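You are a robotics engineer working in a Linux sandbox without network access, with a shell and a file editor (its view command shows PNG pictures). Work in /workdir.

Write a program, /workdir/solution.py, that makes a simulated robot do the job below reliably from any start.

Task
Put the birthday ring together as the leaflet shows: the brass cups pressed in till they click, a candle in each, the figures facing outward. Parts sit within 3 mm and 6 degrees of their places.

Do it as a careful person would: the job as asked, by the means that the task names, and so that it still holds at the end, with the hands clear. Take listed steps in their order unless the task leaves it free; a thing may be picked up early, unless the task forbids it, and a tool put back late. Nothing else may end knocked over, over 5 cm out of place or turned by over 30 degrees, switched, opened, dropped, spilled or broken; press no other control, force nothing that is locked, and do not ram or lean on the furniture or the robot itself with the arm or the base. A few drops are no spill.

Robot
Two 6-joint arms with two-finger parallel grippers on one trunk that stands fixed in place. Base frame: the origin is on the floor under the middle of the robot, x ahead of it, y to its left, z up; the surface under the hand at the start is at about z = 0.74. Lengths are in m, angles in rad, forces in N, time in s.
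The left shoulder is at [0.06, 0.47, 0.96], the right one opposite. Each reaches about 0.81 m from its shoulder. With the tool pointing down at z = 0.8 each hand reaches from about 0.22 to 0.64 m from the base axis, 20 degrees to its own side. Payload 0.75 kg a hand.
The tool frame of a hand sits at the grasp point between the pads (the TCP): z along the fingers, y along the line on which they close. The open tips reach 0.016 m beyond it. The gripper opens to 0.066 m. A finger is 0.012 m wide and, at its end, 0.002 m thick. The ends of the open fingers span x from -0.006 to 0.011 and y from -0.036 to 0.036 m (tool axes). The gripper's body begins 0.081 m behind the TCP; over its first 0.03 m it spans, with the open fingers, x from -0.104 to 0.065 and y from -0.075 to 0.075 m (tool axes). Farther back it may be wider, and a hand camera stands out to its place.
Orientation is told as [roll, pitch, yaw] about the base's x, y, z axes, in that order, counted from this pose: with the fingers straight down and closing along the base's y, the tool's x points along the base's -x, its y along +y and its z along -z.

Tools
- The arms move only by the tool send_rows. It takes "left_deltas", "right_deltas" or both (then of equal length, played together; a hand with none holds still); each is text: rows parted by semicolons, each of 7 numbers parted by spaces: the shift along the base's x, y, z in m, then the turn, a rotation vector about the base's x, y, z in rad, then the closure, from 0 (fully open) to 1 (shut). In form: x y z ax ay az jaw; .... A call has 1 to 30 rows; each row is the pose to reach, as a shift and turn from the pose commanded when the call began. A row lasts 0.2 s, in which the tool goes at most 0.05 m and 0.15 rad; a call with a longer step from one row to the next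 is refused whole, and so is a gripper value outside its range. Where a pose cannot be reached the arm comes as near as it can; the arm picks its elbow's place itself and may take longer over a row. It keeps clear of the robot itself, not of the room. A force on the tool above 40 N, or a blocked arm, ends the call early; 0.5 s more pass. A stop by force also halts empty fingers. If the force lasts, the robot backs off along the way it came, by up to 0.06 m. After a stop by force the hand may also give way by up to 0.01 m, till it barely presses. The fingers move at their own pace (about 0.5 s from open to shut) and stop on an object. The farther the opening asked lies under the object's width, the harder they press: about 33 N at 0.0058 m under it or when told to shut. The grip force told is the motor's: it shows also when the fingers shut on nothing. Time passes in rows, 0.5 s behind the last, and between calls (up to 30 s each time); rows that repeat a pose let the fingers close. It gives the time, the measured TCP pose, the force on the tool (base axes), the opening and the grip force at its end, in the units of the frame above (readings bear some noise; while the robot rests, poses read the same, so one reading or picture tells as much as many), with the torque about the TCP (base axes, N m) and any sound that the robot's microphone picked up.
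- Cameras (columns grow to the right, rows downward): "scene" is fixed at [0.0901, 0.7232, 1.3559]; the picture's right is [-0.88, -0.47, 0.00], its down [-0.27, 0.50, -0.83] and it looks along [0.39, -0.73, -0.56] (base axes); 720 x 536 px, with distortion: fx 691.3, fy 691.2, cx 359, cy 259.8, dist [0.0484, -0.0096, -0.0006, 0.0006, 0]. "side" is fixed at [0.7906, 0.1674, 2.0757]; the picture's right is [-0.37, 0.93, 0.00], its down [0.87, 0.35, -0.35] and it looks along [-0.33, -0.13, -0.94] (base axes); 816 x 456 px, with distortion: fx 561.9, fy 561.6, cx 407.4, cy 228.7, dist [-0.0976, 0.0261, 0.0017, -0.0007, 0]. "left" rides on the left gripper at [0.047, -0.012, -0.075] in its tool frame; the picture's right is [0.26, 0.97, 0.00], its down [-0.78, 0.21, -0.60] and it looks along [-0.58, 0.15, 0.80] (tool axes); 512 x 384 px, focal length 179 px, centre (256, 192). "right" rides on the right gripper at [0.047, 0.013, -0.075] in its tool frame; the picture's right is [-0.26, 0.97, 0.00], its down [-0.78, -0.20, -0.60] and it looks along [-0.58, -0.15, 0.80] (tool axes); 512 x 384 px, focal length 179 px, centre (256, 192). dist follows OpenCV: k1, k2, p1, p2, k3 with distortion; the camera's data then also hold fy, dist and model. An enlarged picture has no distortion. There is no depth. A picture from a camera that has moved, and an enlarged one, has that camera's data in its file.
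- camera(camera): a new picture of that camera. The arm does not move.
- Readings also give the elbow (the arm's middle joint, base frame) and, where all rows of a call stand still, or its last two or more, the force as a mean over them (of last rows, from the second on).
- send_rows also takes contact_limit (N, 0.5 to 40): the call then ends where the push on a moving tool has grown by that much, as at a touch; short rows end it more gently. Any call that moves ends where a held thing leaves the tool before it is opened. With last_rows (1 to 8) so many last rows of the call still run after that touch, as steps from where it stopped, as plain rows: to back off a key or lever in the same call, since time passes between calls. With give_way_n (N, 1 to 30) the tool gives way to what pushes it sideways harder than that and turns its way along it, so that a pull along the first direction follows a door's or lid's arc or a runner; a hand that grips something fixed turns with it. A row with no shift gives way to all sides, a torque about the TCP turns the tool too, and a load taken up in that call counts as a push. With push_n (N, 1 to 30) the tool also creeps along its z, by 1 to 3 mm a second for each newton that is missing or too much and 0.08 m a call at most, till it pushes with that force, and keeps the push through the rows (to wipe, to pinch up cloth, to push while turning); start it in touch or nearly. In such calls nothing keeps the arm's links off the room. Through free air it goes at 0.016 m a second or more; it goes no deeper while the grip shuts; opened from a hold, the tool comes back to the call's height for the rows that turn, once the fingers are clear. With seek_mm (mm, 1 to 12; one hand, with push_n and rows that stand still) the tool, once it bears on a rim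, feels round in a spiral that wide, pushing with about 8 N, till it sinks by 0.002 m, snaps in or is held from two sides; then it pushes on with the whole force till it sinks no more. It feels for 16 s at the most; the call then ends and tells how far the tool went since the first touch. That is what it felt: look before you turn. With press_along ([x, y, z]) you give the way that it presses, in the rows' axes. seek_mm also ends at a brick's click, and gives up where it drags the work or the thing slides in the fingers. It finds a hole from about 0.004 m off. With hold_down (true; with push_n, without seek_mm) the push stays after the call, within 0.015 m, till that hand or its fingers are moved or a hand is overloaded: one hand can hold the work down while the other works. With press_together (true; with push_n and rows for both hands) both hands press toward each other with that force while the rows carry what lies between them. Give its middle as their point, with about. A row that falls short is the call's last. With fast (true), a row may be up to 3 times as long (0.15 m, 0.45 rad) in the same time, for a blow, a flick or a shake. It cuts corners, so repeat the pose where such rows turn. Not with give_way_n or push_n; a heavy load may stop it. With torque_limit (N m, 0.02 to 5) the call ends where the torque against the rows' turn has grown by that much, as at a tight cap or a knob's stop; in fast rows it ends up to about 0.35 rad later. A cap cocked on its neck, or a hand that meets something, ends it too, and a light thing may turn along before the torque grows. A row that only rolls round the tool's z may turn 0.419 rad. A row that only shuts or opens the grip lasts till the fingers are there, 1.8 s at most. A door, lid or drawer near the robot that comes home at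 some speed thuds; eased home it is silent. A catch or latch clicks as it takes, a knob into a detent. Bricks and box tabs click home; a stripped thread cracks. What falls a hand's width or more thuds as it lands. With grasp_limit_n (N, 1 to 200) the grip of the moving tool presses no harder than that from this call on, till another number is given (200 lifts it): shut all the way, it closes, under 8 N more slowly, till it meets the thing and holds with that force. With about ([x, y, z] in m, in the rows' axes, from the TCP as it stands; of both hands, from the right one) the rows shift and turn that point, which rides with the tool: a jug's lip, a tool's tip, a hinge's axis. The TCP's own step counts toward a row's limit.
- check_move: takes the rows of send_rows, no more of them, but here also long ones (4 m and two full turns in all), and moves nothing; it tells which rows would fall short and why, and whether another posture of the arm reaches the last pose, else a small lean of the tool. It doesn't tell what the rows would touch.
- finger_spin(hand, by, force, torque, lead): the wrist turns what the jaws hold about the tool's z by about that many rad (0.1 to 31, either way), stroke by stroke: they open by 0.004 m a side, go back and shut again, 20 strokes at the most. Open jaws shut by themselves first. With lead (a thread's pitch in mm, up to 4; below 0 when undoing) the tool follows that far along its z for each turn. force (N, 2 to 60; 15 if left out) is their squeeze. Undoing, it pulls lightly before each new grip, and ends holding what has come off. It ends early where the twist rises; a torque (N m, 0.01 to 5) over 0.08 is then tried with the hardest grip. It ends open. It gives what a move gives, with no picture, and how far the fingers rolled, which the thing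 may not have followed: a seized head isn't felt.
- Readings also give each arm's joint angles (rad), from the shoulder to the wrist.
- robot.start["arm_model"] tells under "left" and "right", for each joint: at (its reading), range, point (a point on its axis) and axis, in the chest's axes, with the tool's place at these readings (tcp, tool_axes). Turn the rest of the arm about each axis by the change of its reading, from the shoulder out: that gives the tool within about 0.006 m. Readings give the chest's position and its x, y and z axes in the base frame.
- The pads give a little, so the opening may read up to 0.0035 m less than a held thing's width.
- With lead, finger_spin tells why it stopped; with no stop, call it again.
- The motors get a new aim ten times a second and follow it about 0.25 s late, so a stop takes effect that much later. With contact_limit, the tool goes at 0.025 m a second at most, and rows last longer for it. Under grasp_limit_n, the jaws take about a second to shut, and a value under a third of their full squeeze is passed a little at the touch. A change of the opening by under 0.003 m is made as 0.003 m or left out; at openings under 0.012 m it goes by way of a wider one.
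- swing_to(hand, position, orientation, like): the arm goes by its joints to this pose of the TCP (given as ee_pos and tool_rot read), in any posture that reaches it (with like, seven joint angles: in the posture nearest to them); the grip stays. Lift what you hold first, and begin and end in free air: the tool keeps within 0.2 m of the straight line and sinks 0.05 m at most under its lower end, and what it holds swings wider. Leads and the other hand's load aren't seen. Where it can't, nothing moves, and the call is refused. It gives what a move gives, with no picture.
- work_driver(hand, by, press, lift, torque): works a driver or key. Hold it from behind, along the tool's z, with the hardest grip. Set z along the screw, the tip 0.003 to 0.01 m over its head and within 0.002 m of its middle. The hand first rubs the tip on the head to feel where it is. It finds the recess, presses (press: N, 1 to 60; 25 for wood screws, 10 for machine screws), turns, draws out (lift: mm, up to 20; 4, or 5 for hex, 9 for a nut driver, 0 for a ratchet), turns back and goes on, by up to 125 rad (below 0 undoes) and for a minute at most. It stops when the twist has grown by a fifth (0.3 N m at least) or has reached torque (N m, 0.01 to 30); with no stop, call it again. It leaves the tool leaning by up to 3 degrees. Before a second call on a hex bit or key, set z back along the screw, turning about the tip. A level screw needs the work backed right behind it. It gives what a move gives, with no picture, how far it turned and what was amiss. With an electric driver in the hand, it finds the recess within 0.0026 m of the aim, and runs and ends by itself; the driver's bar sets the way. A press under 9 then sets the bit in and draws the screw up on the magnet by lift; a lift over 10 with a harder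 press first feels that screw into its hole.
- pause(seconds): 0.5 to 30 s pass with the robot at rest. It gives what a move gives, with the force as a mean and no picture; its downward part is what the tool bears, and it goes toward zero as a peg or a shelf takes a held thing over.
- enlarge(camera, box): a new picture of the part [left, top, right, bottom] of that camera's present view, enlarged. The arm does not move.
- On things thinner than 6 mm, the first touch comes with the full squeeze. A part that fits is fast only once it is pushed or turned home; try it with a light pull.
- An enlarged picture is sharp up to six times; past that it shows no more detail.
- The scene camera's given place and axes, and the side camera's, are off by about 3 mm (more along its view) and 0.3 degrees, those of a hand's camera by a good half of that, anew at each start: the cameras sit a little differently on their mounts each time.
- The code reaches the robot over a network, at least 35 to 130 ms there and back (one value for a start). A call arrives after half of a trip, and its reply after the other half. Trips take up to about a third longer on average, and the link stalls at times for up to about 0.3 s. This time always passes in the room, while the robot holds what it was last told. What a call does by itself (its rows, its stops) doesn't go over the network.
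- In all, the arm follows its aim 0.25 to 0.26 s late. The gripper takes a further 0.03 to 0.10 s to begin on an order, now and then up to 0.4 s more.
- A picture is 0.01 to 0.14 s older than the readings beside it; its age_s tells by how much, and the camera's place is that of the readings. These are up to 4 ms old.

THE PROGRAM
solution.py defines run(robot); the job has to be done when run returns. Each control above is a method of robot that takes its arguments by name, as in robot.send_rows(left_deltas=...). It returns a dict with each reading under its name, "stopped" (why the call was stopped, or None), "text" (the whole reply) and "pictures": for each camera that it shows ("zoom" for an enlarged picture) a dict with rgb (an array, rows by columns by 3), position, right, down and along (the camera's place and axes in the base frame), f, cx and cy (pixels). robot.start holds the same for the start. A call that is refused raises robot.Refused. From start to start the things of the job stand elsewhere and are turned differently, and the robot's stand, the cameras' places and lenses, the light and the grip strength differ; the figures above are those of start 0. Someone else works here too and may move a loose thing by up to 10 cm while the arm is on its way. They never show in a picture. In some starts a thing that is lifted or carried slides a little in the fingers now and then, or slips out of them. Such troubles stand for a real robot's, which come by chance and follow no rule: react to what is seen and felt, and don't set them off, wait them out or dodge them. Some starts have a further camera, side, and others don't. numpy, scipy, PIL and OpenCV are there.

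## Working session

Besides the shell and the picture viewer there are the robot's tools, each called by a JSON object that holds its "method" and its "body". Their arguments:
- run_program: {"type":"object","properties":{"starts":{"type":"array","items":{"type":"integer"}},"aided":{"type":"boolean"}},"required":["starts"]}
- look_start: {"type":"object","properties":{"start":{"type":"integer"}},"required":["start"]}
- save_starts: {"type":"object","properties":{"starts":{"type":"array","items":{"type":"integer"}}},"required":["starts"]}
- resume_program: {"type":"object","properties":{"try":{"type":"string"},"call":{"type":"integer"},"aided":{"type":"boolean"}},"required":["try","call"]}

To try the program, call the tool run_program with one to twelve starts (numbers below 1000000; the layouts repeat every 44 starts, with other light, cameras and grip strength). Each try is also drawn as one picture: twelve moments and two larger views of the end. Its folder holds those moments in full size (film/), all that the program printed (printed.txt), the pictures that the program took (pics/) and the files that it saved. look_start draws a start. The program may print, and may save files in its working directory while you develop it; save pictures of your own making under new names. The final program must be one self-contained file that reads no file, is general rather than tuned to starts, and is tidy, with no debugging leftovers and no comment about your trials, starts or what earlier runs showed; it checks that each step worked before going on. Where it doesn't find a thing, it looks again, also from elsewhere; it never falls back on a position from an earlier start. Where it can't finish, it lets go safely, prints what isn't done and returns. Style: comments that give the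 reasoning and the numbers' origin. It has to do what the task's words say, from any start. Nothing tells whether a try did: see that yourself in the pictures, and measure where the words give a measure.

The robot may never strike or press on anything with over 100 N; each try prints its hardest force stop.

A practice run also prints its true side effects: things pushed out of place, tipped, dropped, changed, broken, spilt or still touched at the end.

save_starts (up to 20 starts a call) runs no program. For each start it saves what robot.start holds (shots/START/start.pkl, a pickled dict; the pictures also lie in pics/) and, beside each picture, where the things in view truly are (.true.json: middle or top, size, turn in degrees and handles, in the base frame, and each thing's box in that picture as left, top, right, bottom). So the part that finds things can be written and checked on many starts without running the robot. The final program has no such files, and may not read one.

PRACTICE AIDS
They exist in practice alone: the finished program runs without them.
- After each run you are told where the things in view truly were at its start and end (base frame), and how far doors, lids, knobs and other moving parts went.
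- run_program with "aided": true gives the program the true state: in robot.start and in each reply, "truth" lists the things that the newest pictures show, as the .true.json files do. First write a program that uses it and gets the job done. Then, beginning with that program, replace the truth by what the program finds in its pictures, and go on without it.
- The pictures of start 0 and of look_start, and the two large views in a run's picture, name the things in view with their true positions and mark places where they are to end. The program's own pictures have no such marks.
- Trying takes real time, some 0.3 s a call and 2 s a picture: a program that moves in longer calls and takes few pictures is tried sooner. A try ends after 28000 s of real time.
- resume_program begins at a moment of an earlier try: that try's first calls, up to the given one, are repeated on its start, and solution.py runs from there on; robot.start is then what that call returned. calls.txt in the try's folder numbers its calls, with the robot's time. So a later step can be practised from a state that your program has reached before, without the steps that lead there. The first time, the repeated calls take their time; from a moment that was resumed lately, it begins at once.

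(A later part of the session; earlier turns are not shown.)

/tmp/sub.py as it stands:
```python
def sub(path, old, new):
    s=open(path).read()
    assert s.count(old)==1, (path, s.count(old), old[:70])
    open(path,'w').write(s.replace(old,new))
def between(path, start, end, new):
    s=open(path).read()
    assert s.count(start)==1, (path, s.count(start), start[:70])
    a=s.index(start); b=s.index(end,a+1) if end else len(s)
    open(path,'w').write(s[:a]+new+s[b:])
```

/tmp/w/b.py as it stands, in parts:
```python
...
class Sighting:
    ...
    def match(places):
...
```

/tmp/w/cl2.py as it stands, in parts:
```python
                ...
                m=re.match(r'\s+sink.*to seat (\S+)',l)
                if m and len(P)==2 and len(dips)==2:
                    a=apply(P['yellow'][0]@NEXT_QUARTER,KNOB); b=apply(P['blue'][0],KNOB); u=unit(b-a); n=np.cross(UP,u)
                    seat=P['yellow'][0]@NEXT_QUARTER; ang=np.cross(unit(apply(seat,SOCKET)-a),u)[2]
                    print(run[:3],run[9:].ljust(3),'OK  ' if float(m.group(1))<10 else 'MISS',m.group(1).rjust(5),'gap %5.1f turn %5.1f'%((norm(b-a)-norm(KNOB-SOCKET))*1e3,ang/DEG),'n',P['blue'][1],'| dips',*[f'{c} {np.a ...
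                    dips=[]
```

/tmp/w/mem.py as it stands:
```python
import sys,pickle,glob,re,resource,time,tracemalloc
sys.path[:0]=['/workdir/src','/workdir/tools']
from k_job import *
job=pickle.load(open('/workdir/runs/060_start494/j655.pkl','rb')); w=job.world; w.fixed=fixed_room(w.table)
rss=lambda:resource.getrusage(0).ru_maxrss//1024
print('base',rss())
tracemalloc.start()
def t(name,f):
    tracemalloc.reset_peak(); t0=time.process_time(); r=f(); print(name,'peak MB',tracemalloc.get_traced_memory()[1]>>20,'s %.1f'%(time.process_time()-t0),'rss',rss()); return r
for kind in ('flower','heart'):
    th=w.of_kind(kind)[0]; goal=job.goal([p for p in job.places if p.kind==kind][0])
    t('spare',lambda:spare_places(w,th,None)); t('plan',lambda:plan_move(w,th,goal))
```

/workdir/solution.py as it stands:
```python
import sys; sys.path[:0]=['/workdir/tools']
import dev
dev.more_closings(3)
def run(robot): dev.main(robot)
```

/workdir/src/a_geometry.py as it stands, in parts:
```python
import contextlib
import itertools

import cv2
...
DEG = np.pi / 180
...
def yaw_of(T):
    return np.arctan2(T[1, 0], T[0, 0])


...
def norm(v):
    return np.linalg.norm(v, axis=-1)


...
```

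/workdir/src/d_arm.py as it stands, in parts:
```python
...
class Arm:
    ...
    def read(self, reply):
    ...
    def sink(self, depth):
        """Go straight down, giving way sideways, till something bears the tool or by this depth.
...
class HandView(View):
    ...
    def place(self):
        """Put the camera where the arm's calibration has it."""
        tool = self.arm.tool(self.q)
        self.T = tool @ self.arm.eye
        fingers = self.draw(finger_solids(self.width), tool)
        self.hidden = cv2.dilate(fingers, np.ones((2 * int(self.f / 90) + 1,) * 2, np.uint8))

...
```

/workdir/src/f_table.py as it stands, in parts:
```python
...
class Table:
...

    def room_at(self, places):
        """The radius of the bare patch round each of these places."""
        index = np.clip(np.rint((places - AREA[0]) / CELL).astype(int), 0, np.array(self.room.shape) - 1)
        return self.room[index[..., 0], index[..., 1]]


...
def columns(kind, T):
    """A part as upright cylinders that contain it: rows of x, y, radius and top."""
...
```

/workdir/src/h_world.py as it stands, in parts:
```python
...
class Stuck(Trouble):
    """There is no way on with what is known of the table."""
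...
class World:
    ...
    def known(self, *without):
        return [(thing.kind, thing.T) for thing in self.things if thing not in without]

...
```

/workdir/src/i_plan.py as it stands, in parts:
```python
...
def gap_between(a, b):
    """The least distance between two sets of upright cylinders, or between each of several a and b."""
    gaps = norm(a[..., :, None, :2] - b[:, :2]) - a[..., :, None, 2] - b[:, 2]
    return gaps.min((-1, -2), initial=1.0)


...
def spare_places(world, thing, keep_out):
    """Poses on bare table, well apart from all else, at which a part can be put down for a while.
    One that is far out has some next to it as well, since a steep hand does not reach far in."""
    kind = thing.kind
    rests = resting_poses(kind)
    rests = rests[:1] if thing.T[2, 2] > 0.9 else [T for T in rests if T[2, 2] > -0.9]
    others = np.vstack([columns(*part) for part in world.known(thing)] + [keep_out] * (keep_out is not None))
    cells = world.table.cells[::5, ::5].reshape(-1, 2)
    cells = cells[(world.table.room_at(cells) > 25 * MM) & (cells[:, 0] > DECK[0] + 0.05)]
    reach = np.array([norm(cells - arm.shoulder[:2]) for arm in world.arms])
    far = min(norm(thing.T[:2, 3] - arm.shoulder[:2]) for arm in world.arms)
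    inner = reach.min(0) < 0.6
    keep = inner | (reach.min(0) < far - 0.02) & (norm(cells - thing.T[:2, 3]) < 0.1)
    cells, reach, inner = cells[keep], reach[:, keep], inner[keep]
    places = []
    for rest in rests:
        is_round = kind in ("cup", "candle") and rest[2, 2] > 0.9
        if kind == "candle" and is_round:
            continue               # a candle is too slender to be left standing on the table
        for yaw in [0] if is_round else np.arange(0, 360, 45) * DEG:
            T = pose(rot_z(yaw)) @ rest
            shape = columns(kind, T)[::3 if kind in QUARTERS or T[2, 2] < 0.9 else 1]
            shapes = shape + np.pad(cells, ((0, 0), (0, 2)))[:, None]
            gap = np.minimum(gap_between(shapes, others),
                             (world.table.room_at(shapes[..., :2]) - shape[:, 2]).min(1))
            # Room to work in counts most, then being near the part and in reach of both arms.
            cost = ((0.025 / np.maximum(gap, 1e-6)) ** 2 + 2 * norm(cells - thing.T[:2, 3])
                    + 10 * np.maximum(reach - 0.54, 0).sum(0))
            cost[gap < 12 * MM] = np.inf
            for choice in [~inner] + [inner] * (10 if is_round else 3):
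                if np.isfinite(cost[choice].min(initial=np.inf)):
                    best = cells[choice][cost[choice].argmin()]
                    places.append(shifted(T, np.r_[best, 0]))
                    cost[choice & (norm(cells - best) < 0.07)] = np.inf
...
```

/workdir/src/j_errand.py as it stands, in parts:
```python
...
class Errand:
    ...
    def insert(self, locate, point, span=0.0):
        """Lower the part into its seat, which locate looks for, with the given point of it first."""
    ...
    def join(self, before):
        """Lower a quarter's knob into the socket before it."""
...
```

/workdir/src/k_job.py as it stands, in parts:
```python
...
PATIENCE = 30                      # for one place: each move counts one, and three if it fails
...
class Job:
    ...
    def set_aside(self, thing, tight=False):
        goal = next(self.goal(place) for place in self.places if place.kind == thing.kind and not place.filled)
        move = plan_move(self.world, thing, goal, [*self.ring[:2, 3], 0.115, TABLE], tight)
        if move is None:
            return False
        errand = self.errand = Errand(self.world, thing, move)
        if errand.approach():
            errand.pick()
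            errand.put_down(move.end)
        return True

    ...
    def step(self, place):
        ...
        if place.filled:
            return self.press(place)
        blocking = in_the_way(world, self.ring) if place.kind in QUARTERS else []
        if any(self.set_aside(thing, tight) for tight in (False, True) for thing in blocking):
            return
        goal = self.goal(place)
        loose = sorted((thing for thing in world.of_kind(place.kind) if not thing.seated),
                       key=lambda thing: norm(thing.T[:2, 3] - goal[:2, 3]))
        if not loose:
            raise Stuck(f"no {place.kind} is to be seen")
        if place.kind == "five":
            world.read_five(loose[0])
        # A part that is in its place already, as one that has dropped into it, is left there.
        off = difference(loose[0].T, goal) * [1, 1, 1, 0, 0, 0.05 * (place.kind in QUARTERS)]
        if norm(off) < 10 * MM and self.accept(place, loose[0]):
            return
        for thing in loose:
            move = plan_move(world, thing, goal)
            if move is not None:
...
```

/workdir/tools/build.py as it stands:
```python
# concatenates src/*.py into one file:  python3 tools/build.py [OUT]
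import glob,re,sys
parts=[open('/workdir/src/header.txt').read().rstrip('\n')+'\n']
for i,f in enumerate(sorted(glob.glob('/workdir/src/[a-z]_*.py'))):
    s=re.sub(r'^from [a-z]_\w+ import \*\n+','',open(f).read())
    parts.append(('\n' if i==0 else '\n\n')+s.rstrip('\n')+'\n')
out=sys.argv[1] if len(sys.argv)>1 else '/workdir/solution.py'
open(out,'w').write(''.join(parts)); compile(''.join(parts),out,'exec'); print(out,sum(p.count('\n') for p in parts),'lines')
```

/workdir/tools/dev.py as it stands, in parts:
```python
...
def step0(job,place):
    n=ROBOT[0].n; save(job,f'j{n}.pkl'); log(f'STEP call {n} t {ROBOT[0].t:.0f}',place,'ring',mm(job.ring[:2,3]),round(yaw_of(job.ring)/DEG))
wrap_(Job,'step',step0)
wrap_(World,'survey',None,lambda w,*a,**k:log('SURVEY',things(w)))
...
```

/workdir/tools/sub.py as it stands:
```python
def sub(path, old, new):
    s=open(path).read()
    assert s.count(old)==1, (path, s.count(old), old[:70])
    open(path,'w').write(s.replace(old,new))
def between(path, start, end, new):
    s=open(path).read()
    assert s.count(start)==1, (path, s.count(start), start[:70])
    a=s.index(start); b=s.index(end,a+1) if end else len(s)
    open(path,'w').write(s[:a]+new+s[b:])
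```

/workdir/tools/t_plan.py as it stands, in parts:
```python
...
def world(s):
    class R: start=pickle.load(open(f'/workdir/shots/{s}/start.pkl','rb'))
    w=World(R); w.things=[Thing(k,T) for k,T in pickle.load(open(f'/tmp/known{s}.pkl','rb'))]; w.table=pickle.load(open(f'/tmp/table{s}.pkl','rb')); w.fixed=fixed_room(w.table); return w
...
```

```bash
cd /workdir; cat src/header.txt; head -20 src/a_geometry.py; python3 - <<'E'
import sys; sys.path.insert(0,'/workdir/tools')
from sub import sub, between
S='/workdir/src/'
sub(S+'f_table.py','''    def room_at(self, places):''','''    def among(self, cylinders):
        """The table with the room that is left between some upright cylinders on it."""
        table = copy.copy(self)
        for x, y, radius, _ in cylinders:
            table.room = np.minimum(table.room, norm(self.cells - [x, y]) - radius)
        return table

    def room_at(self, places):''')
sub(S+'a_geometry.py','import contextlib\n','import contextlib\nimport copy\n')
sub(S+'i_plan.py','''    others = np.vstack([columns(*part) for part in world.known(thing)] + [keep_out] * (keep_out is not None))
''','''    others = [columns(*part) for part in world.known(thing)] + [keep_out] * (keep_out is not None)
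    table = world.table.among(np.vstack(others))
''')
sub(S+'i_plan.py','''            shapes = shape + np.pad(cells, ((0, 0), (0, 2)))[:, None]
            gap = np.minimum(gap_between(shapes, others),
                             (world.table.room_at(shapes[..., :2]) - shape[:, 2]).min(1))
''','''            gap = (table.room_at(cells[:, None] + shape[:, :2]) - shape[:, 2]).min(1)
''')
sub(S+'i_plan.py','''    """The least distance between two sets of upright cylinders, or between each of several a and b."""
    gaps = norm(a[..., :, None, :2] - b[:, :2]) - a[..., :, None, 2] - b[:, 2]
    return gaps.min((-1, -2), initial=1.0)
''','''    """The least distance between two sets of upright cylinders."""
    return (norm(a[:, None, :2] - b[:, :2]) - a[:, None, 2] - b[:, 2]).min()
''')
sub('/workdir/tools/dev.py',"round(yaw_of(job.ring)/DEG))\nwrap_(Job,'step',step0)","round(yaw_of(job.ring)/DEG),'rss',resource.getrusage(0).ru_maxrss>>10)\nimport resource\nwrap_(Job,'step',step0)")
E
python3 /tmp/w/mem.py; grep -n 'class View' -A62 src/c_vision.py; ls runs/057_start2/sv*.pkl | head -3; sed -n 1,20p tools/t_spot.py
```

```text
"""Puts the birthday ring together: four quarters, five cups, five candles and three figures.

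The hands' own cameras do all the seeing. A first tour over the table finds the parts and shows how
far each arm truly lies from its readings. Then the leaflet's steps are done in their order, each as
look, pick, look, place and look again; whatever has moved, slid or dropped is searched for anew.
"""
import contextlib
import itertools

import cv2
import numpy as np
from scipy import ndimage

MM = 1e-3
DEG = np.pi / 180
TABLE = 0.74                       # height of the table top, as the task gives it
UP = np.array([0.0, 0.0, 1.0])
DOWN = np.diag([-1.0, 1.0, -1.0])  # tool axes with the fingers straight down


# ---------------------------------------------------------------- poses

def turn(vector):
    """Rotation matrix of a rotation vector."""
    return cv2.Rodrigues(np.asarray(vector, float))[0]

base 97
spare peak MB 4 s 0.4 rss 100
plan peak MB 19 s 5.3 rss 115
spare peak MB 4 s 0.4 rss 115
plan peak MB 19 s 3.1 rss 116
30:class View:
31-    """A picture with its camera; T takes camera axes (right, down, along) to the base frame."""
32-
33-    def __init__(self, picture, white):
34-        self.T = pose(np.c_[picture["right"], picture["down"], picture["along"]], picture["position"])
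35-        u, _, vt = np.linalg.svd(self.T[:3, :3])
36-        self.T[:3, :3] = u @ vt
37-        self.f = picture["f"]
38-        self.centre = np.array([picture["cx"], picture["cy"]]) - 0.5
39-        self.raw = np.asarray(picture["rgb"])
40-        self.size = np.array(self.raw.shape[1::-1])
41-        self.hidden = np.zeros(self.raw.shape[:2], np.uint8)
42-        self.balance(white)
43-
44-    def balance(self, white):
45-        # Burnt-out pixels have lost the light's colour cast, so they are left as they are.
46-        rgb = cv2.GaussianBlur(self.raw.astype(np.float32), (0, 0), 0.6)
47-        burnt = np.clip((rgb.min(2, keepdims=True) - 205) / 45, 0, 1)
48-        self.rgb = (rgb / (white + burnt * (1 - white))).astype(np.float32)
49-        self.maps = {}
50-
51-    def likeness(self, colour):
52-        if colour not in self.maps:
53-            self.maps[colour] = (255 * likeness(self.rgb, colour)).astype(np.uint8)
54-        return self.maps[colour].astype(np.float32) / 255
55-
56-    def project(self, points):
57-        local = (points - self.T[:3, 3]) @ self.T[:3, :3]
58-        return local[..., :2] / np.maximum(local[..., 2:], 0.003) * self.f + self.centre
59-
60-    def depth(self, points):
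61-        return (points - self.T[:3, 3]) @ self.T[:3, 2]
62-
63-    def ray(self, pixels):
64-        d = (np.asarray(pixels, float) - self.centre) / self.f
65-        return np.concatenate([d, np.ones_like(d[..., :1])], -1) @ self.T[:3, :3].T
66-
67-    def on_plane(self, pixels, z):
68-        d = self.ray(pixels)
69-        return self.T[:3, 3] + d * ((z - self.T[2, 3]) / np.minimum(d[..., 2:], -1e-3))
70-
71-    def inside(self, pixels, border=0):
72-        return ((pixels >= border) & (pixels <= self.size - 1 - border)).all(-1)
73-
74-    def sample(self, pixels, image=None):
75-        """The picture's values on a two-dimensional array of pixels."""
76-        return cv2.remap(self.rgb if image is None else image, pixels.astype(np.float32), None,
77-                         cv2.INTER_LINEAR, borderMode=cv2.BORDER_REPLICATE)
78-
79-    def lookup(self, mask, pixels):
80-        u, v = np.clip(np.rint(pixels), 0, self.size - 1).astype(int).T
81-        return mask[v, u] > 0
82-
83-    def draw(self, solids, T):
84-        """The silhouette of solids at the pose T."""
85-        mask = np.zeros_like(self.hidden)
86-        eye = apply(inverse(T), self.T[:3, 3])
87-        for solid in solids:
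88-            front = solid.facing(eye)
89-            corners = [solid.rings[i][None] for i in (0, -1) if front[i, 0]]
90-            for faces in corners + [solid.quads[front[1:-1]]]:
91-                points = apply(T, faces)
92-                points = points[(self.depth(points) > 0.003).all(-1)]
runs/057_start2/sv181.pkl
runs/057_start2/sv245.pkl
runs/057_start2/sv272.pkl
# re-run World.spot on the views kept by drop tests
import sys,glob,pickle,time; sys.path[:0]=['/workdir/src','/workdir/tools']
from k_job import *
from multiprocessing import Pool
def unpack(job,keep):
    views=[]
    for name,q,width,f,c,png in keep:
        a=job.world.arms[name=='left']; a.q,a.width=q,width
        views.append(HandView(a,dict(right=[1,0,0],down=[0,1,0],along=[0,0,1],position=[0,0,0],f=f,cx=c[0]+.5,cy=c[1]+.5,rgb=cv2.imdecode(png,1))))
    return views
def one(f):
    keep,i,area,ts=pickle.load(open(f,'rb')); job=pickle.load(open(f.replace('/sv','/s'),'rb')); w=job.world; th=w.things[i]; t=time.process_time()
    ok=w.spot(th,unpack(job,keep),area); c=apply(th.T,corners(th.kind)); l=corners(th.kind); m=apply(th.T,(l.min(0)+l.max(0))/2)
    x=min(ts,key=lambda x:norm(x['centre']-m)) if ts else None
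    d=x and (x['centre']-m)*1000
    return '%s %-6s %d %s'%(f[14:],th.kind,len(keep),ok)+(' d %4.1f dz %4.1f tilt %3.0f/%3.0f  %.0fs'%(norm(d[:2]),d[2],lean_of(th.T)/DEG,x['tilt'],time.process_time()-t) if x else '')
if __name__=='__main__':
    cv2.setNumThreads(1)
    with Pool(4) as p:
        for l in p.map(one,sorted(f for a in sys.argv[1:] for f in glob.glob(f'/workdir/runs/{a}*/sv*.pkl'))): print(l)
```

```bash
cd /workdir; cat > /tmp/w/cl3.py <<'E'
import glob,re,sys,numpy as np
def vec(s): return np.array([float(x) for x in s.split()])
n=m_=0
for f in sorted(glob.glob(f'/workdir/runs/{sys.argv[1]}_*/log.txt')):
    out=[]
    for s in open(f).read().split('STEP'):
        if 'the red quarter ring' in s.split('\n')[0] and ' in the ' not in s.split('\n')[0] and re.search(r'pick red.*final True',s):
            s=s.split('SQUARE')[0].split('PRINT')[0]; dips=[]; p=re.search(r'pick red (\w)\w+ lean (-?\d+).*elbow (\S+) (\S+)',s); o=f'<{p.group(1)}{p.group(2)} {p.group(4)}>'
            for l in s.split('\n'):
                m=re.match(r'\s+dip (\d+) calls \[(.*?)\]',l)
                if m: dips.append(vec(m.group(2)))
                m=re.match(r'\s+sink.*to seat (\S+)',l)
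                if m: miss=float(m.group(1))>10; n+=1; m_+=miss; o+=' '+('MISS%.0f'%float(m.group(1)) if miss else 'ok')+'('+','.join('%.1f'%d[2] for d in dips[1:])+')'; dips=[]
            out.append(o)
    print(f.split('/')[3][9:],' '.join(out))
print(n,m_)
E
python3 /tmp/w/cl3.py 060; grep -h -A12 'SKEW' runs/060_*/log.txt | grep -E 'SKEW|picked' | grep -A1 SKEW | grep -v '^--' | cut -c1-130
```

```text
441 <l-16 1.10> ok(-1.6) <r0 1.69> MISS12(2.8,2.1,2.9,2.3,1.0,2.3,1.7) <r0 1.69> ok(2.6,3.0,2.9,3.0,2.0,3.0,2.2) <r0 1.69> ok(-2.8)
450 <l-16 1.08> <l-16 1.08> ok(-2.0) <r0 1.43> ok(-2.5) <r0 1.43> ok(0.2,-1.6) <r0 1.42> ok(3.2,4.4,4.4,-3.4)
454 <l-24 0.98> MISS17(0.3,0.2,0.6,0.9,0.6,0.6,1.7) MISS12(4.5,3.9,4.3,3.7,3.7,1.6,1.3) <l-16 0.91> ok(3.0,2.8,3.7,2.3,0.7,0.8,-1.8) <l-24 1.02> ok(4.7,5.2,5.0,2.5,-3.4) <l-24 1.06> ok(0.7,-4.1) <l-16 1.04> ok(-6.9) MISS11(-1.3) <l-24 1.28> MISS16(-0.1,0.3,-0.2,0.8,-1.1)
482 <l-32 0.98> ok(-0.4) <r-8 1.65> ok(-3.1) <r0 1.56> ok(1.5,-1.1) <r0 1.58> ok(-2.2)
485 <l0 1.12> ok(-4.3) <r-8 1.43> ok(4.0,4.3,4.3,4.8,4.2,4.2,-3.4) <r-8 1.44> ok(2.4,1.4,-0.1,-1.9) <r-8 1.44> MISS11(-1.8)
494 <l-16 0.92> <l-8 0.91> ok(-0.7) <l-16 1.13> ok(-2.1) <l-16 1.15> ok(0.0,0.5,-2.0) <l-16 1.13> ok(-3.9)
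526 <l-32 0.96> MISS13(8.0,6.0,0.6,5.3,3.0,2.8,3.0) ok(-1.4) <r-8 1.65> ok(2.1,-1.7) <r0 1.55> ok(1.6,-2.4) <r0 1.54> ok(-2.9)
538 <l-16 1.06> ok(-2.5) <r0 1.45> <r0 1.45> ok(4.5,4.6,4.6,4.8,4.1,1.5,-1.2) <r0 1.45> ok(4.7,4.7,4.8,4.8,3.3,-2.3)
570 <l-24 0.84> ok(-1.3) <r0 1.53> ok(-3.2) <r-8 1.64> ok(-3.6) <r-8 1.64> ok(-3.0)
582 <l-24 0.90> ok(-3.2) <r-8 1.58> ok(-1.1) <r-8 1.60> ok(0.1,-2.0) <r0 1.55> ok(-1.8)
614 <l-32 0.97> ok(-0.5) <r0 1.55> ok(-1.6) <r0 1.55> ok(-0.7) <r0 1.55> ok(-0.6)
626 <l-16 1.10> <l-16 1.10> MISS11(3.8,3.7,3.8,4.0,-1.1) ok(-3.4) <r0 1.41> ok(-2.0) <r0 1.43> ok(-0.8) <r0 1.44> ok(-1.2)
53 8
  pick heart right lean -54 w 42.0 final False SKEW -5 [ 726.5 -269.9] -> [ 305. -145.] elbow 0.71 1.79 
  picked w 39.5 held off [ -2.7   2.5  -0.  -32.1 -36.9  76.7]
  pick five right lean 54 w 25.0 final False SKEW -9 [ 694.8 -256.5] -> [ 635. -265.] elbow 0.62 1.59 
  picked w 23.7 held off [ -0.5  -1.   -0.7  85.2   8.1 -47. ]
  pick five right lean 54 w 25.0 final False SKEW -9 [ 694.9 -255.5] -> [ 635. -265.] elbow 0.56 1.59 
  picked w 23.8 held off [  0.1  -1.4  -0.6  87.3   4.2 -42. ]
  pick heart right lean 54 w 42.0 final False SKEW -5 [ 725.9 -269.6] -> [ 290. -130.] elbow 0.79 1.80 
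  picked w 39.2 held off [-3.6 -2.6  0.7 68.5 -0.2 33.9]
  pick five right lean -45 w 25.0 final False SKEW -9 [ 694.1 -256.2] -> [ 635. -265.] elbow 0.63 1.49 
  picked w 23.9 held off [ -0.1  -0.5   0.3 -38.8  -0.9 -56. ]
  pick heart right lean -54 w 42.0 final False SKEW -5 [ 726.9 -268.5] -> [ 290. -160.] elbow 0.76 1.33 
  pick heart right lean -54 w 42.0 final False SKEW -5 [ 726.5 -273. ] -> [ 290. -160.] elbow 0.78 1.33 
  picked w 38.8 held off [  -4.5    5.4    0.6 -114.1  -37.2  106.2]
  pick five right lean -54 w 25.0 final False SKEW -9 [ 694.1 -255.5] -> [ 635. -265.] elbow 0.58 0.94 
  picked w 23.8 held off [ -1.2  -0.3   1.2 -47.5 -23.8 -37.3]
  pick flower right lean -54 w 39.0 final False SKEW -9 [ 424.1 -273.1] -> [ 350. -175.] elbow 2.46 1.66 LYING
  picked w 39.2 held off [  -0.5   -5.4   -0.4   97.2    1.1 -101.3]
  pick heart right lean -54 w 42.0 final False SKEW -5 [ 724.9 -270.4] -> [ 305. -145.] elbow 0.77 1.79 
  picked w 39.2 held off [  -4.9    4.9   -0.  -140.5  -39.4   73.3]
```

```bash
cd /workdir; sed -i 's/len(dips)==2/len(dips)>=2/; s/for c,d in dips\]/for c,d in (dips[1],dips[-1])],len(dips)-1/' /tmp/w/cl2.py; python3 /tmp/w/cl2.py 60 | cut -c5-175 | sed 's/  */ /g'
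```

```text
441 OK 7.4 gap -0.6 turn 0.4 n 61 | dips 3 [-0.9 -0.1 -1.6] 3 [-0.9 -0.1 -1.6] 1 | y [ 0.4 0.2 -2.3] b [ -0.4 -0.2 -11.7]
441 MISS 11.6 gap 1.9 turn -1.3 n 86 | dips 2 [-1.9 0.8 2.8] 2 [-1.5 1. 1.7] 7 | y [-0.7 -4.3 9. ] b [-1.2 -0.1 25.5]
441 OK 9.0 gap 1.1 turn -0.5 n 86 | dips 3 [-1.7 0.3 2.6] 2 [-1.6 -0. 2.2] 7 | y [ 1.6 0.2 -5.3] b [-2.2 0.5 9.7]
441 OK 7.9 gap 1.2 turn -0.4 n 84 | dips 2 [ 1.1 -1.1 -2.8] 2 [ 1.1 -1.1 -2.8] 1 | y [ 0.6 1. -21.8] b [-1.6 0.1 -3.2]
450 OK 6.7 gap -0.2 turn -0.1 n 114 | dips 2 [-0.7 -0.2 -2. ] 2 [-0.7 -0.2 -2. ] 1 | y [-0.4 0.2 -6.3] b [-0.3 0.6 1.6]
450 OK 7.6 gap 1.1 turn 0.0 n 114 | dips 5 [-0.1 -1.6 -2.5] 5 [-0.1 -1.6 -2.5] 1 | y [-0.2 -0.7 -1. ] b [ 0.4 -0.6 4.2]
450 OK 8.6 gap 0.9 turn -1.1 n 117 | dips 2 [-0.7 0.2 0.2] 2 [-0.4 -1. -1.6] 2 | y [ 1. 0.7 -4.8] b [-1.4 -1.2 2.8]
450 OK 8.1 gap 1.7 turn -1.2 n 117 | dips 4 [-0.3 0.9 3.2] 4 [ 0.6 -1.3 -3.4] 4 | y [ 0.5 1.2 -7.6] b [-0.4 -1. -1.8]
454 MISS 17.2 gap 2.6 turn -1.7 n 71 | dips 2 [-0.9 -0.6 0.3] 7 [-2.5 -0.7 1.7] 7 | y [-0. -0.5 -2.7] b [-0.6 2.3 23.1]
454 MISS 12.4 gap 7.5 turn 2.3 n 100 | dips 2 [-0.9 -0.1 4.5] 3 [-0.1 -0.3 1.3] 7 | y [ -0.8 -3.4 -57.4] b [ -1.9 5.2 -15.7]
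454 OK 9.3 gap 6.8 turn 2.0 n 50 | dips 3 [-1.8 -0.5 3. ] 3 [ 0.5 -1.1 -1.8] 7 | y [ 1.3 -3.2 0.9] b [-1.1 4.3 7.1]
454 OK 6.5 gap 2.4 turn -2.1 n 106 | dips 2 [-2.8 -0.5 4.7] 2 [ 1.8 0.3 -3.4] 5 | y [ 1.2 2.6 31.5] b [-1.9 0.6 30.5]
454 OK 8.3 gap 0.7 turn -1.0 n 100 | dips 2 [-0.7 -0.5 0.7] 3 [ 0.9 0.2 -4.1] 2 | y [-0.3 0.9 22.2] b [-1.4 -0.4 20.5]
454 OK 8.2 gap -0.3 turn -0.1 n 17 | dips 6 [ 3.2 0.5 -6.9] 6 [ 3.2 0.5 -6.9] 1 | y [ 0.3 0.6 -0.4] b [-0.1 -0.4 -3. ]
454 MISS 11.0 gap -1.8 turn -0.9 n 29 | dips 9 [-0.2 -0. -1.3] 9 [-0.2 -0. -1.3] 1 | y [ 1.4 -1. 6.4] b [ 1.1 -1. -2. ]
454 MISS 16.1 gap -0.8 turn -0.4 n 50 | dips 2 [-0.4 -0.1 -0.1] 2 [ 0.7 -0.3 -1.1] 5 | y [ 0.5 0.9 -5. ] b [ 0.4 0. -5.6]
482 OK 8.8 gap 1.7 turn 0.2 n 134 | dips 5 [ 0.2 -0.1 -0.4] 5 [ 0.2 -0.1 -0.4] 1 | y [ 0.1 -0.7 -3. ] b [ 0.3 -0.5 -2.4]
482 OK 6.6 gap 1.5 turn -0.7 n 179 | dips 4 [-1.3 -2.1 -3.1] 4 [-1.3 -2.1 -3.1] 1 | y [-2. -3. 3.2] b [ 0.6 -1.6 2.1]
482 OK 8.7 gap 1.7 turn 1.2 n 141 | dips 5 [1.2 0.9 1.5] 4 [-1.5 -0.7 -1.1] 2 | y [-0. -1.4 -4.6] b [0.9 0.2 2.8]
482 OK 7.1 gap 1.1 turn 1.5 n 133 | dips 5 [-0.4 0.3 -2.2] 5 [-0.4 0.3 -2.2] 1 | y [0.4 0.6 3.6] b [0.2 0.4 7. ]
485 OK 7.9 gap 0.7 turn 0.2 n 132 | dips 4 [-2.1 -0.6 -4.3] 4 [-2.1 -0.6 -4.3] 1 | y [-0.6 -0.2 2.7] b [ 0.2 -0.4 7.1]
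485 OK 7.5 gap 0.9 turn -1.2 n 115 | dips 3 [-1.7 1.2 4. ] 2 [ 0.6 -0.6 -3.4] 7 | y [-0.2 -2.7 11.6] b [ 0.6 -0.6 8. ]
485 OK 8.0 gap 0.5 turn -0.8 n 117 | dips 3 [-0.6 1.5 2.4] 4 [ 0.9 0.3 -1.9] 4 | y [-1.2 -0.3 0. ] b [ 0.1 -0.3 0.6]
485 MISS 11.1 gap 0.8 turn -1.0 n 117 | dips 2 [ 0.4 -0.5 -1.8] 2 [ 0.4 -0.5 -1.8] 1 | y [-0.9 -1.4 8.7] b [ 0.4 -0. 7.7]
494 OK 5.0 gap 1.9 turn -0.3 n 38 | dips 2 [ 0.1 0.2 -0.7] 2 [ 0.1 0.2 -0.7] 1 | y [ 0.6 0.3 -0.1] b [-0. 0.6 -0.4]
494 OK 6.1 gap 1.0 turn -0.4 n 44 | dips 2 [ 0.7 0.7 -2.1] 2 [ 0.7 0.7 -2.1] 1 | y [0.7 1. 1. ] b [ 0.2 0.1 -6.9]
494 OK 7.7 gap 0.5 turn -1.4 n 50 | dips 3 [-0.9 -0.4 0. ] 2 [ 0.8 1. -2. ] 3 | y [0.9 0.6 6.9] b [ 0.2 -0.3 -0.8]
494 OK 7.9 gap 0.1 turn -0.6 n 40 | dips 2 [ 0.5 1.3 -3.9] 2 [ 0.5 1.3 -3.9] 1 | y [0.5 0.1 3.4] b [ 0.5 0.5 -10.7]
526 MISS 13.1 gap 0.6 turn 0.1 n 138 | dips 3 [ 0.8 -3.5 8. ] 5 [ 0.1 -1.2 3. ] 7 | y [ -0.3 -1.1 -11.1] b [ 0.2 -0.8 -3.1]
526 OK 8.2 gap 3.0 turn 0.3 n 129 | dips 2 [-0. -0.4 -1.4] 2 [-0. -0.4 -1.4] 1 | y [ -3.9 4.4 -28.8] b [ 1.3 -4.9 -8.2]
526 OK 7.7 gap 1.0 turn -1.8 n 172 | dips 7 [0.9 1.4 2.1] 2 [-0.3 0.8 -1.7] 2 | y [ -1.4 -3.5 -10.1] b [ 0.3 -1.5 -9.4]
526 OK 7.8 gap 1.8 turn -1.1 n 178 | dips 4 [0.8 0.3 1.6] 2 [-0.6 -0.7 -2.4] 2 | y [ 1.2 -1.5 5.7] b [ 0.4 -0.5 7.4]
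526 OK 8.2 gap 1.7 turn -0.7 n 177 | dips 4 [-0.5 -0.6 -2.9] 4 [-0.5 -0.6 -2.9] 1 | y [ 1.2 -1.3 5.9] b [ 0.5 0.8 11.4]
538 OK 7.4 gap -0.9 turn -0.1 n 140 | dips 2 [-0.6 0.2 -2.5] 2 [-0.6 0.2 -2.5] 1 | y [ 0.2 -0.1 -2.4] b [-1. 1.5 -3.8]
538 OK 7.4 gap 0.5 turn 0.6 n 98 | dips 2 [0.1 2.2 4.5] 3 [ 0.6 -0.6 -1.2] 7 | y [-0.3 -0.5 3.7] b [-0.8 0. 3.1]
538 OK 8.0 gap 1.2 turn 0.2 n 114 | dips 3 [-0.7 2. 4.7] 3 [-0.4 -0.6 -2.3] 6 | y [-1.5 -0.7 -8.4] b [ 0.1 -0. 8.4]
570 OK 7.7 gap 1.6 turn -1.0 n 141 | dips 4 [-0.7 0.1 -1.3] 4 [-0.7 0.1 -1.3] 1 | y [-1.9 0.5 -3.5] b [ 0.1 -0.6 9.4]
570 OK 7.9 gap 0.2 turn -0.5 n 143 | dips 3 [ 0.1 0.3 -3.2] 3 [ 0.1 0.3 -3.2] 1 | y [-0.3 -0.7 6.9] b [ 0.3 0.1 -0.2]
570 OK 8.7 gap 1.2 turn -1.1 n 184 | dips 4 [-0.2 -1.3 -3.6] 4 [-0.2 -1.3 -3.6] 1 | y [ 0.6 -2.2 3.9] b [0.8 0.1 8.1]
570 OK 8.2 gap 1.1 turn -0.5 n 180 | dips 2 [ 0.1 -0.9 -3. ] 2 [ 0.1 -0.9 -3. ] 1 | y [ 0.6 -0.6 -1.3] b [ 0.4 -0.2 0.2]
582 OK 6.3 gap 0.5 turn 1.5 n 153 | dips 3 [-0.1 0.3 -3.2] 3 [-0.1 0.3 -3.2] 1 | y [ -0.8 -1.1 -13.3] b [-0.1 0.9 -4.1]
582 OK 7.7 gap 0.3 turn 1.3 n 179 | dips 3 [-0.6 -0.8 -1.1] 3 [-0.6 -0.8 -1.1] 1 | y [-2.7 -2.7 4.8] b [-0.1 0.3 -3.8]
582 OK 7.8 gap 0.7 turn 1.1 n 183 | dips 2 [ 0.3 -0.2 0.1] 2 [-0.4 -0.6 -2. ] 2 | y [-0.5 0.6 -4. ] b [-0.2 -0.7 -1.8]
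582 OK 7.3 gap 1.2 turn 1.1 n 198 | dips 2 [-0.5 -0.4 -1.8] 2 [-0.5 -0.4 -1.8] 1 | y [-0.7 -1.4 2.7] b [ 0.5 -0.2 1.8]
614 OK 6.0 gap -2.6 turn -0.4 n 144 | dips 3 [ 0.8 -0.1 -0.5] 3 [ 0.8 -0.1 -0.5] 1 | y [ 0.3 -0.9 -3.8] b [ -0.7 0.6 -12.8]
614 OK 8.2 gap 1.4 turn 0.4 n 148 | dips 5 [-0.9 -0.2 -1.6] 5 [-0.9 -0.2 -1.6] 1 | y [-1.3 -2.2 3.9] b [-0.4 -2.6 13.2]
614 OK 7.5 gap 1.8 turn -0.1 n 217 | dips 2 [ 0.8 0.7 -0.7] 2 [ 0.8 0.7 -0.7] 1 | y [ 0.4 -1.9 3.9] b [ 0.5 -1.1 10.5]
614 OK 7.8 gap 1.2 turn -1.0 n 137 | dips 4 [ 0.6 0.4 -0.6] 4 [ 0.6 0.4 -0.6] 1 | y [ 1.3 -0.8 17.9] b [ 0.7 0.4 10.6]
626 MISS 11.2 gap 3.6 turn 1.9 n 113 | dips 3 [ 1.5 -0.6 3.8] 2 [ 1.2 -0.4 -1.1] 5 | y [ 1.8 -0.1 -46.6] b [-2.3 -0.6 7.2]
626 OK 6.9 gap 8.6 turn 1.8 n 137 | dips 2 [-0.8 0.3 -3.4] 2 [-0.8 0.3 -3.4] 1 | y [ -0.2 2.7 -31.9] b [ 0.3 -2.9 4.2]
626 OK 7.1 gap 1.6 turn -1.2 n 155 | dips 3 [ 0.1 -0.7 -2. ] 3 [ 0.1 -0.7 -2. ] 1 | y [-2.4 -2.4 -3.7] b [-0.5 -1.3 0.8]
626 OK 8.8 gap 1.2 turn -0.7 n 164 | dips 2 [ 0. -0.7 -0.8] 2 [ 0. -0.7 -0.8] 1 | y [-0.4 -0.5 -0.4] b [ 0.3 -0.1 7.1]
626 OK 7.2 gap 1.0 turn 0.2 n 170 | dips 4 [ 0.1 -0.2 -1.2] 4 [ 0.1 -0.2 -1.2] 1 | y [ 0.2 1.1 -4.8] b [ 0.1 -0.3 2.5]
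```

```bash
cd /workdir; for s in 538 485; do awk '/REDO CLOSING/{c++} c==2' runs/060_start$s/log.txt | grep -v -E 'misfit|RING|find' | head -19 | cut -c1-150; done
```

```text
REDO CLOSING
STEP call 301 t 521 the red quarter ring [369.6  10.6] -122
  pick red right lean 0 w 44.0 final True  [326. -60.] -> [324.4 -60.1] elbow 1.45 1.45 
   fit o30 red 0.96/291 [ -0.4  -0.2  -0.    0.1   0.2 -11.8]
   fit o31 red 0.94/307 [-0.  -0.5  0.3 -3.7 -4.6  0.8]
  picked w 45.0 held off [ 0.5  0.4 -0.9 -0.7  5.9 -0.8]
   fit o32 yellow 0.87/187 [-0.3 -0.5  0.  -0.1  0.   3.7]
   fit o33 blue 0.79/98 [-0.8  0.  -0.  -0.1 -0.1  3.1]
   fit o34 red 0.96/307 [-0.  -0.  -0.   0.1 -1.2 -0.3]
   dip 2 calls [-0.2  0.1 -1.6 -4.  -0.5  0.5] F [-6.0, -10.0, 5.2]
   dip 2 calls [ 1.4  1.7  4.5  9.8 -5.3  2.2] F [-1.0, -0.5, 13.3]
   dip 2 calls [ 1.1  1.2  4.6  7.6 -4.7 -2.9] F [-1.6, -3.0, 11.1]
   dip 3 calls [ 0.7  1.9  4.6  3.1 -0.8  0.8] F [-7.9, -13.3, 11.2]
   dip 2 calls [ 1.6  2.   4.8 11.2 -8.4  1.4] F [-1.4, -2.8, 13.8]
   dip 4 calls [ 1.7  1.2  4.1  4.8 -1.9 -1.2] F [-6.8, -11.0, 13.9]
   dip 6 calls [ 0.7  0.9  1.5  2.9 -2.8 -1.3] F [-3.6, -7.5, 7.0]
   dip 3 calls [ 0.1 -0.8 -1.2 -0.5  2.6  3.2] F [-3.3, -6.9, 3.8]
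   sink 2 calls, to seat 7.4 went [ 0.8  0.2 -7.4  1.6 -1.3 -0.2] F [-5.0, -9.1, 15.4]
   let go, moved since grasp [ 0.2 -1.5  0.   5.  16.   3. ]
REDO CLOSING
STEP call 250 t 399 the red quarter ring [355.8  16.1] -149
  pick red right lean -8 w 44.0 final True  [286.1 -25.2] -> [286.7 -25.1] elbow 1.43 1.44 
   fit o38 red 0.96/285 [-0.1 -0.1 -0.   0.5  0.3 -8.2]
   fit o39 red 0.93/260 [-0.2 -0.6 -0.3  5.7 -1.1 -1.5]
  picked w 44.8 held off [ 0.2  0.3 -0.9  2.8 -5.2  1.1]
   fit o40 yellow 0.97/115 [-1.2 -0.3 -0.   0.1 -0.   0. ]
   fit o41 blue 0.87/117 [ 0.1 -0.3  0.   0.1 -0.   0.6]
   fit o42 red 0.94/259 [-0.1 -0.1  0.1 -1.   2.4  0.8]
   dip 2 calls [-0.4  0.2 -1.6  0.4  1.4  2.3] F [-3.4, -6.7, 5.4]
   dip 3 calls [ 1.1  1.1  2.4  7.5 -4.7  2.1] F [-9.0, -14.7, 9.9]
   dip 3 calls [ 0.6  1.3  1.4  3.5 -1.7  1.3] F [0.4, 2.9, 7.4]
   dip 2 calls [ 0.5  0.2 -0.1  0.9 -0.4  1.4] F [-1.6, -1.6, 6.8]
   dip 4 calls [ 0.6 -0.7 -1.9 -2.4  0.6 -1.5] F [-4.3, -8.2, 5.3]
   sink 2 calls, to seat 8.0 went [ -0.4  -1.1 -10.5  -1.4   4.8  -1.2] F [-8.8, -14.6, 13.8]
   let go, moved since grasp [ 0.6 -0.3 -0.2 -7.6 -2.3 -1.1]
   fit o43 yellow 0.93/107 [ 0.3 -0.3 -0.   0.   0.1 -4.4] red 1.00/144 [ 0.5  0.1  0.  -0.   0.1 -4.9]
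   fit o44 blue 0.95/679 [ 0.4  0.8 -0.1 -0.4  0.3 -3.5] green 0.99/420 [ 0.4  0.5  0.   0.1 -0.2  1.4] yellow 0.99/393 [ 0.4  1.1  0.   0.4  0.4 -0.7
```

```bash
cd /workdir; python3 - <<'E'
import sys; sys.path.insert(0,'/workdir/tools')
from sub import sub, between
S='/workdir/src/'
sub(S+'k_job.py','''        if not loose:
            raise Stuck(f"no {place.kind} is to be seen")''','''        if not loose:
            place.effort += PATIENCE // 6
            raise Stuck(f"no {place.kind} is to be seen")''')
sub(S+'k_job.py','''            if move is None:
                raise Stuck(f"no hand can bring''','''            if move is None:
                place.effort += PATIENCE // 6
                raise Stuck(f"no hand can bring''')
E
python3 tools/build.py; awk 'length>120' solution.py | wc -l; wc -l solution.py; python3 -m pyflakes solution.py 2>&1 | head; python3 -c "import solution"; cp solution.py keep/solution_061.py; rm -rf keep/src_061; cp -r src keep/src_061; cat /tmp/w/ends.py
```

```text
/workdir/solution.py 2724 lines
0
2724 solution.py
python3.13: No module named pyflakes
import numpy as np
# blue green yellow red (x y yaw) | five candles (x y) | heart flower five (x y yaw), mm and degrees, from the run's reply
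D={220:"358 -78 179 433 -6 -92 362 69 -1 286 -2 89|326 -80 434 -38 437 26 330 73 284 29|283 -33 111 389 -80 22 393 71 156",
222:"274 -35 149 375 -9 -121 350 92 -31 249 67 59|246 -20 361 -37 394 17 325 110 263 95|231 41 -98 300 -53 171 379 78 127",
223:"361 22 -1 285 -51 89 357 -126 179 433 -53 -91|392 24 283 -19 282 -83 389 -128 435 -85|436 -22 111 329 25 20 326 -128 -24",
224:"393 -92 -147 418 11 -59 317 35 33 292 -68 121|368 -111 436 -15 404 40 289 20 274 -42|306 -96 144 421 -77 55 342 54 -169",
225:"275 52 89 346 -23 179 422 49 -91 350 124 -1|273 84 315 -25 378 -26 425 81 382 126|319 126 22 271 20 111 424 17 66",
226:"385 3 -118 355 103 -28 254 72 61 285 -27 152|373 -26 384 91 328 119 237 46 256 -14|312 -43 -5 402 30 -96 268 101 -141",
227:"412 -155 -179 486 -81 -91 413 -8 1 338 -82 90|380 -158 488 -112 489 -49 381 -6 336 -50|336 -113 -68 443 -157 23 444 -5 158",
228:"244 82 62 276 -17 152 375 13 -118 344 113 -28|257 112 247 -4 303 -34 392 40 373 101|318 129 -6 227 56 -96 363 -15 39",
229:"396 -47 -120 369 54 -30 268 27 60 295 -74 150|383 -76 398 41 343 72 250 1 267 -61|321 -92 -7 414 -21 83 281 56 -142",
231:"285 -7 91 359 -80 -179 433 -5 -90 358 68 1|282 24 328 -83 391 -81 435 27 390 72|326 70 -156 283 -39 -67 435 -36 68",
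233:"331 -8 92 409 -78 -176 479 1 -88 402 70 4|328 23 378 -82 440 -78 481 33 433 75|370 71 26 330 -40 115 483 -30 70",
234:"362 3 28 333 -97 119 433 -127 -152 463 -28 -62|390 20 316 -70 345 -126 462 -114 481 -54|451 1 -39 333 -9 -130 406 -144 6"}
w=lambda a,m=360:(a+m/2)%m-m/2
for s,t in D.items():
    q,c,f=[np.array(x.split(),float) for x in t.split('|')]; q=q.reshape(4,3); c=c.reshape(5,2); f=f.reshape(3,3)
    m=q[:,:2].mean(0); y0=q[0,2]+w(q[:,2]-q[0,2]-90*np.arange(4)).mean()
    at=lambda r,a:m+r*np.array([np.cos(np.radians(y0+90+a)),np.sin(np.radians(y0+90+a))])
    d=[np.hypot(*(q[i,:2]-at(73.8,90*i))) for i in range(4)]+[min(np.hypot(*(p-at(82,a))) for p in c) for a in (-22.5,67.5,112.5,202.5,247.5)]
    d+=[np.hypot(*(p[:2]-at(82,a))) for p,a in zip(f,(292.5,22.5,157.5))]
    a=list(w(q[:,2]-y0-90*np.arange(4)))+[w(f[0,2]-y0-292.5,180),w(f[1,2]-y0-22.5,180),w(f[2,2]-y0-337.5)]
    print(s,'worst %.1f mm, %.1f deg'%(max(d),np.abs(a).max()))
print('in the frame of the blue quarter / of the quarter before')
R=lambda a:np.array([[np.cos(a),-np.sin(a)],[np.sin(a),np.cos(a)]])
for s,t in D.items():
    q,c,f=[np.array(x.split(),float) for x in t.split('|')]; q=q.reshape(4,3); c=c.reshape(5,2); f=f.reshape(3,3)
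    holes=np.array([[c[0],f[1,:2]],[c[1],c[2]],[f[2,:2],c[3]],[c[4],f[0,:2]]]); P=[]
    for i in range(4):
        d=holes[i,0]-holes[i,1]; y=np.radians(q[i,2]+w(np.degrees(np.arctan2(d[1],d[0]))-q[i,2])/2)
        P.append((np.mean([q[i,:2]+R(y)@[0,2],holes[i,0]-R(y)@[31.4,0],holes[i,1]+R(y)@[31.4,0]],0),y))
    def err(i,j):
        k=R(np.pi/2*(j-i)); e=[]
        for p in ([31.4,0],[0,0],[-31.4,0]):
            e.append(np.hypot(*(R(-P[i][1])@(P[j][0]+R(P[j][1])@p-P[i][0])-(k@(np.array(p)+[0,75.8])-[0,75.8]))))
        return e
    print(s,'%.1f'%max(max(err(0,j)) for j in (1,2,3)),' '.join('%.1f'%err(i,(i+1)%4)[1] for i in range(4)),'skew %.1f'%np.mean([w(np.degrees(P[i+1][1]-P[i][1])-90)*(-1)**i for i in range(3)]))
```

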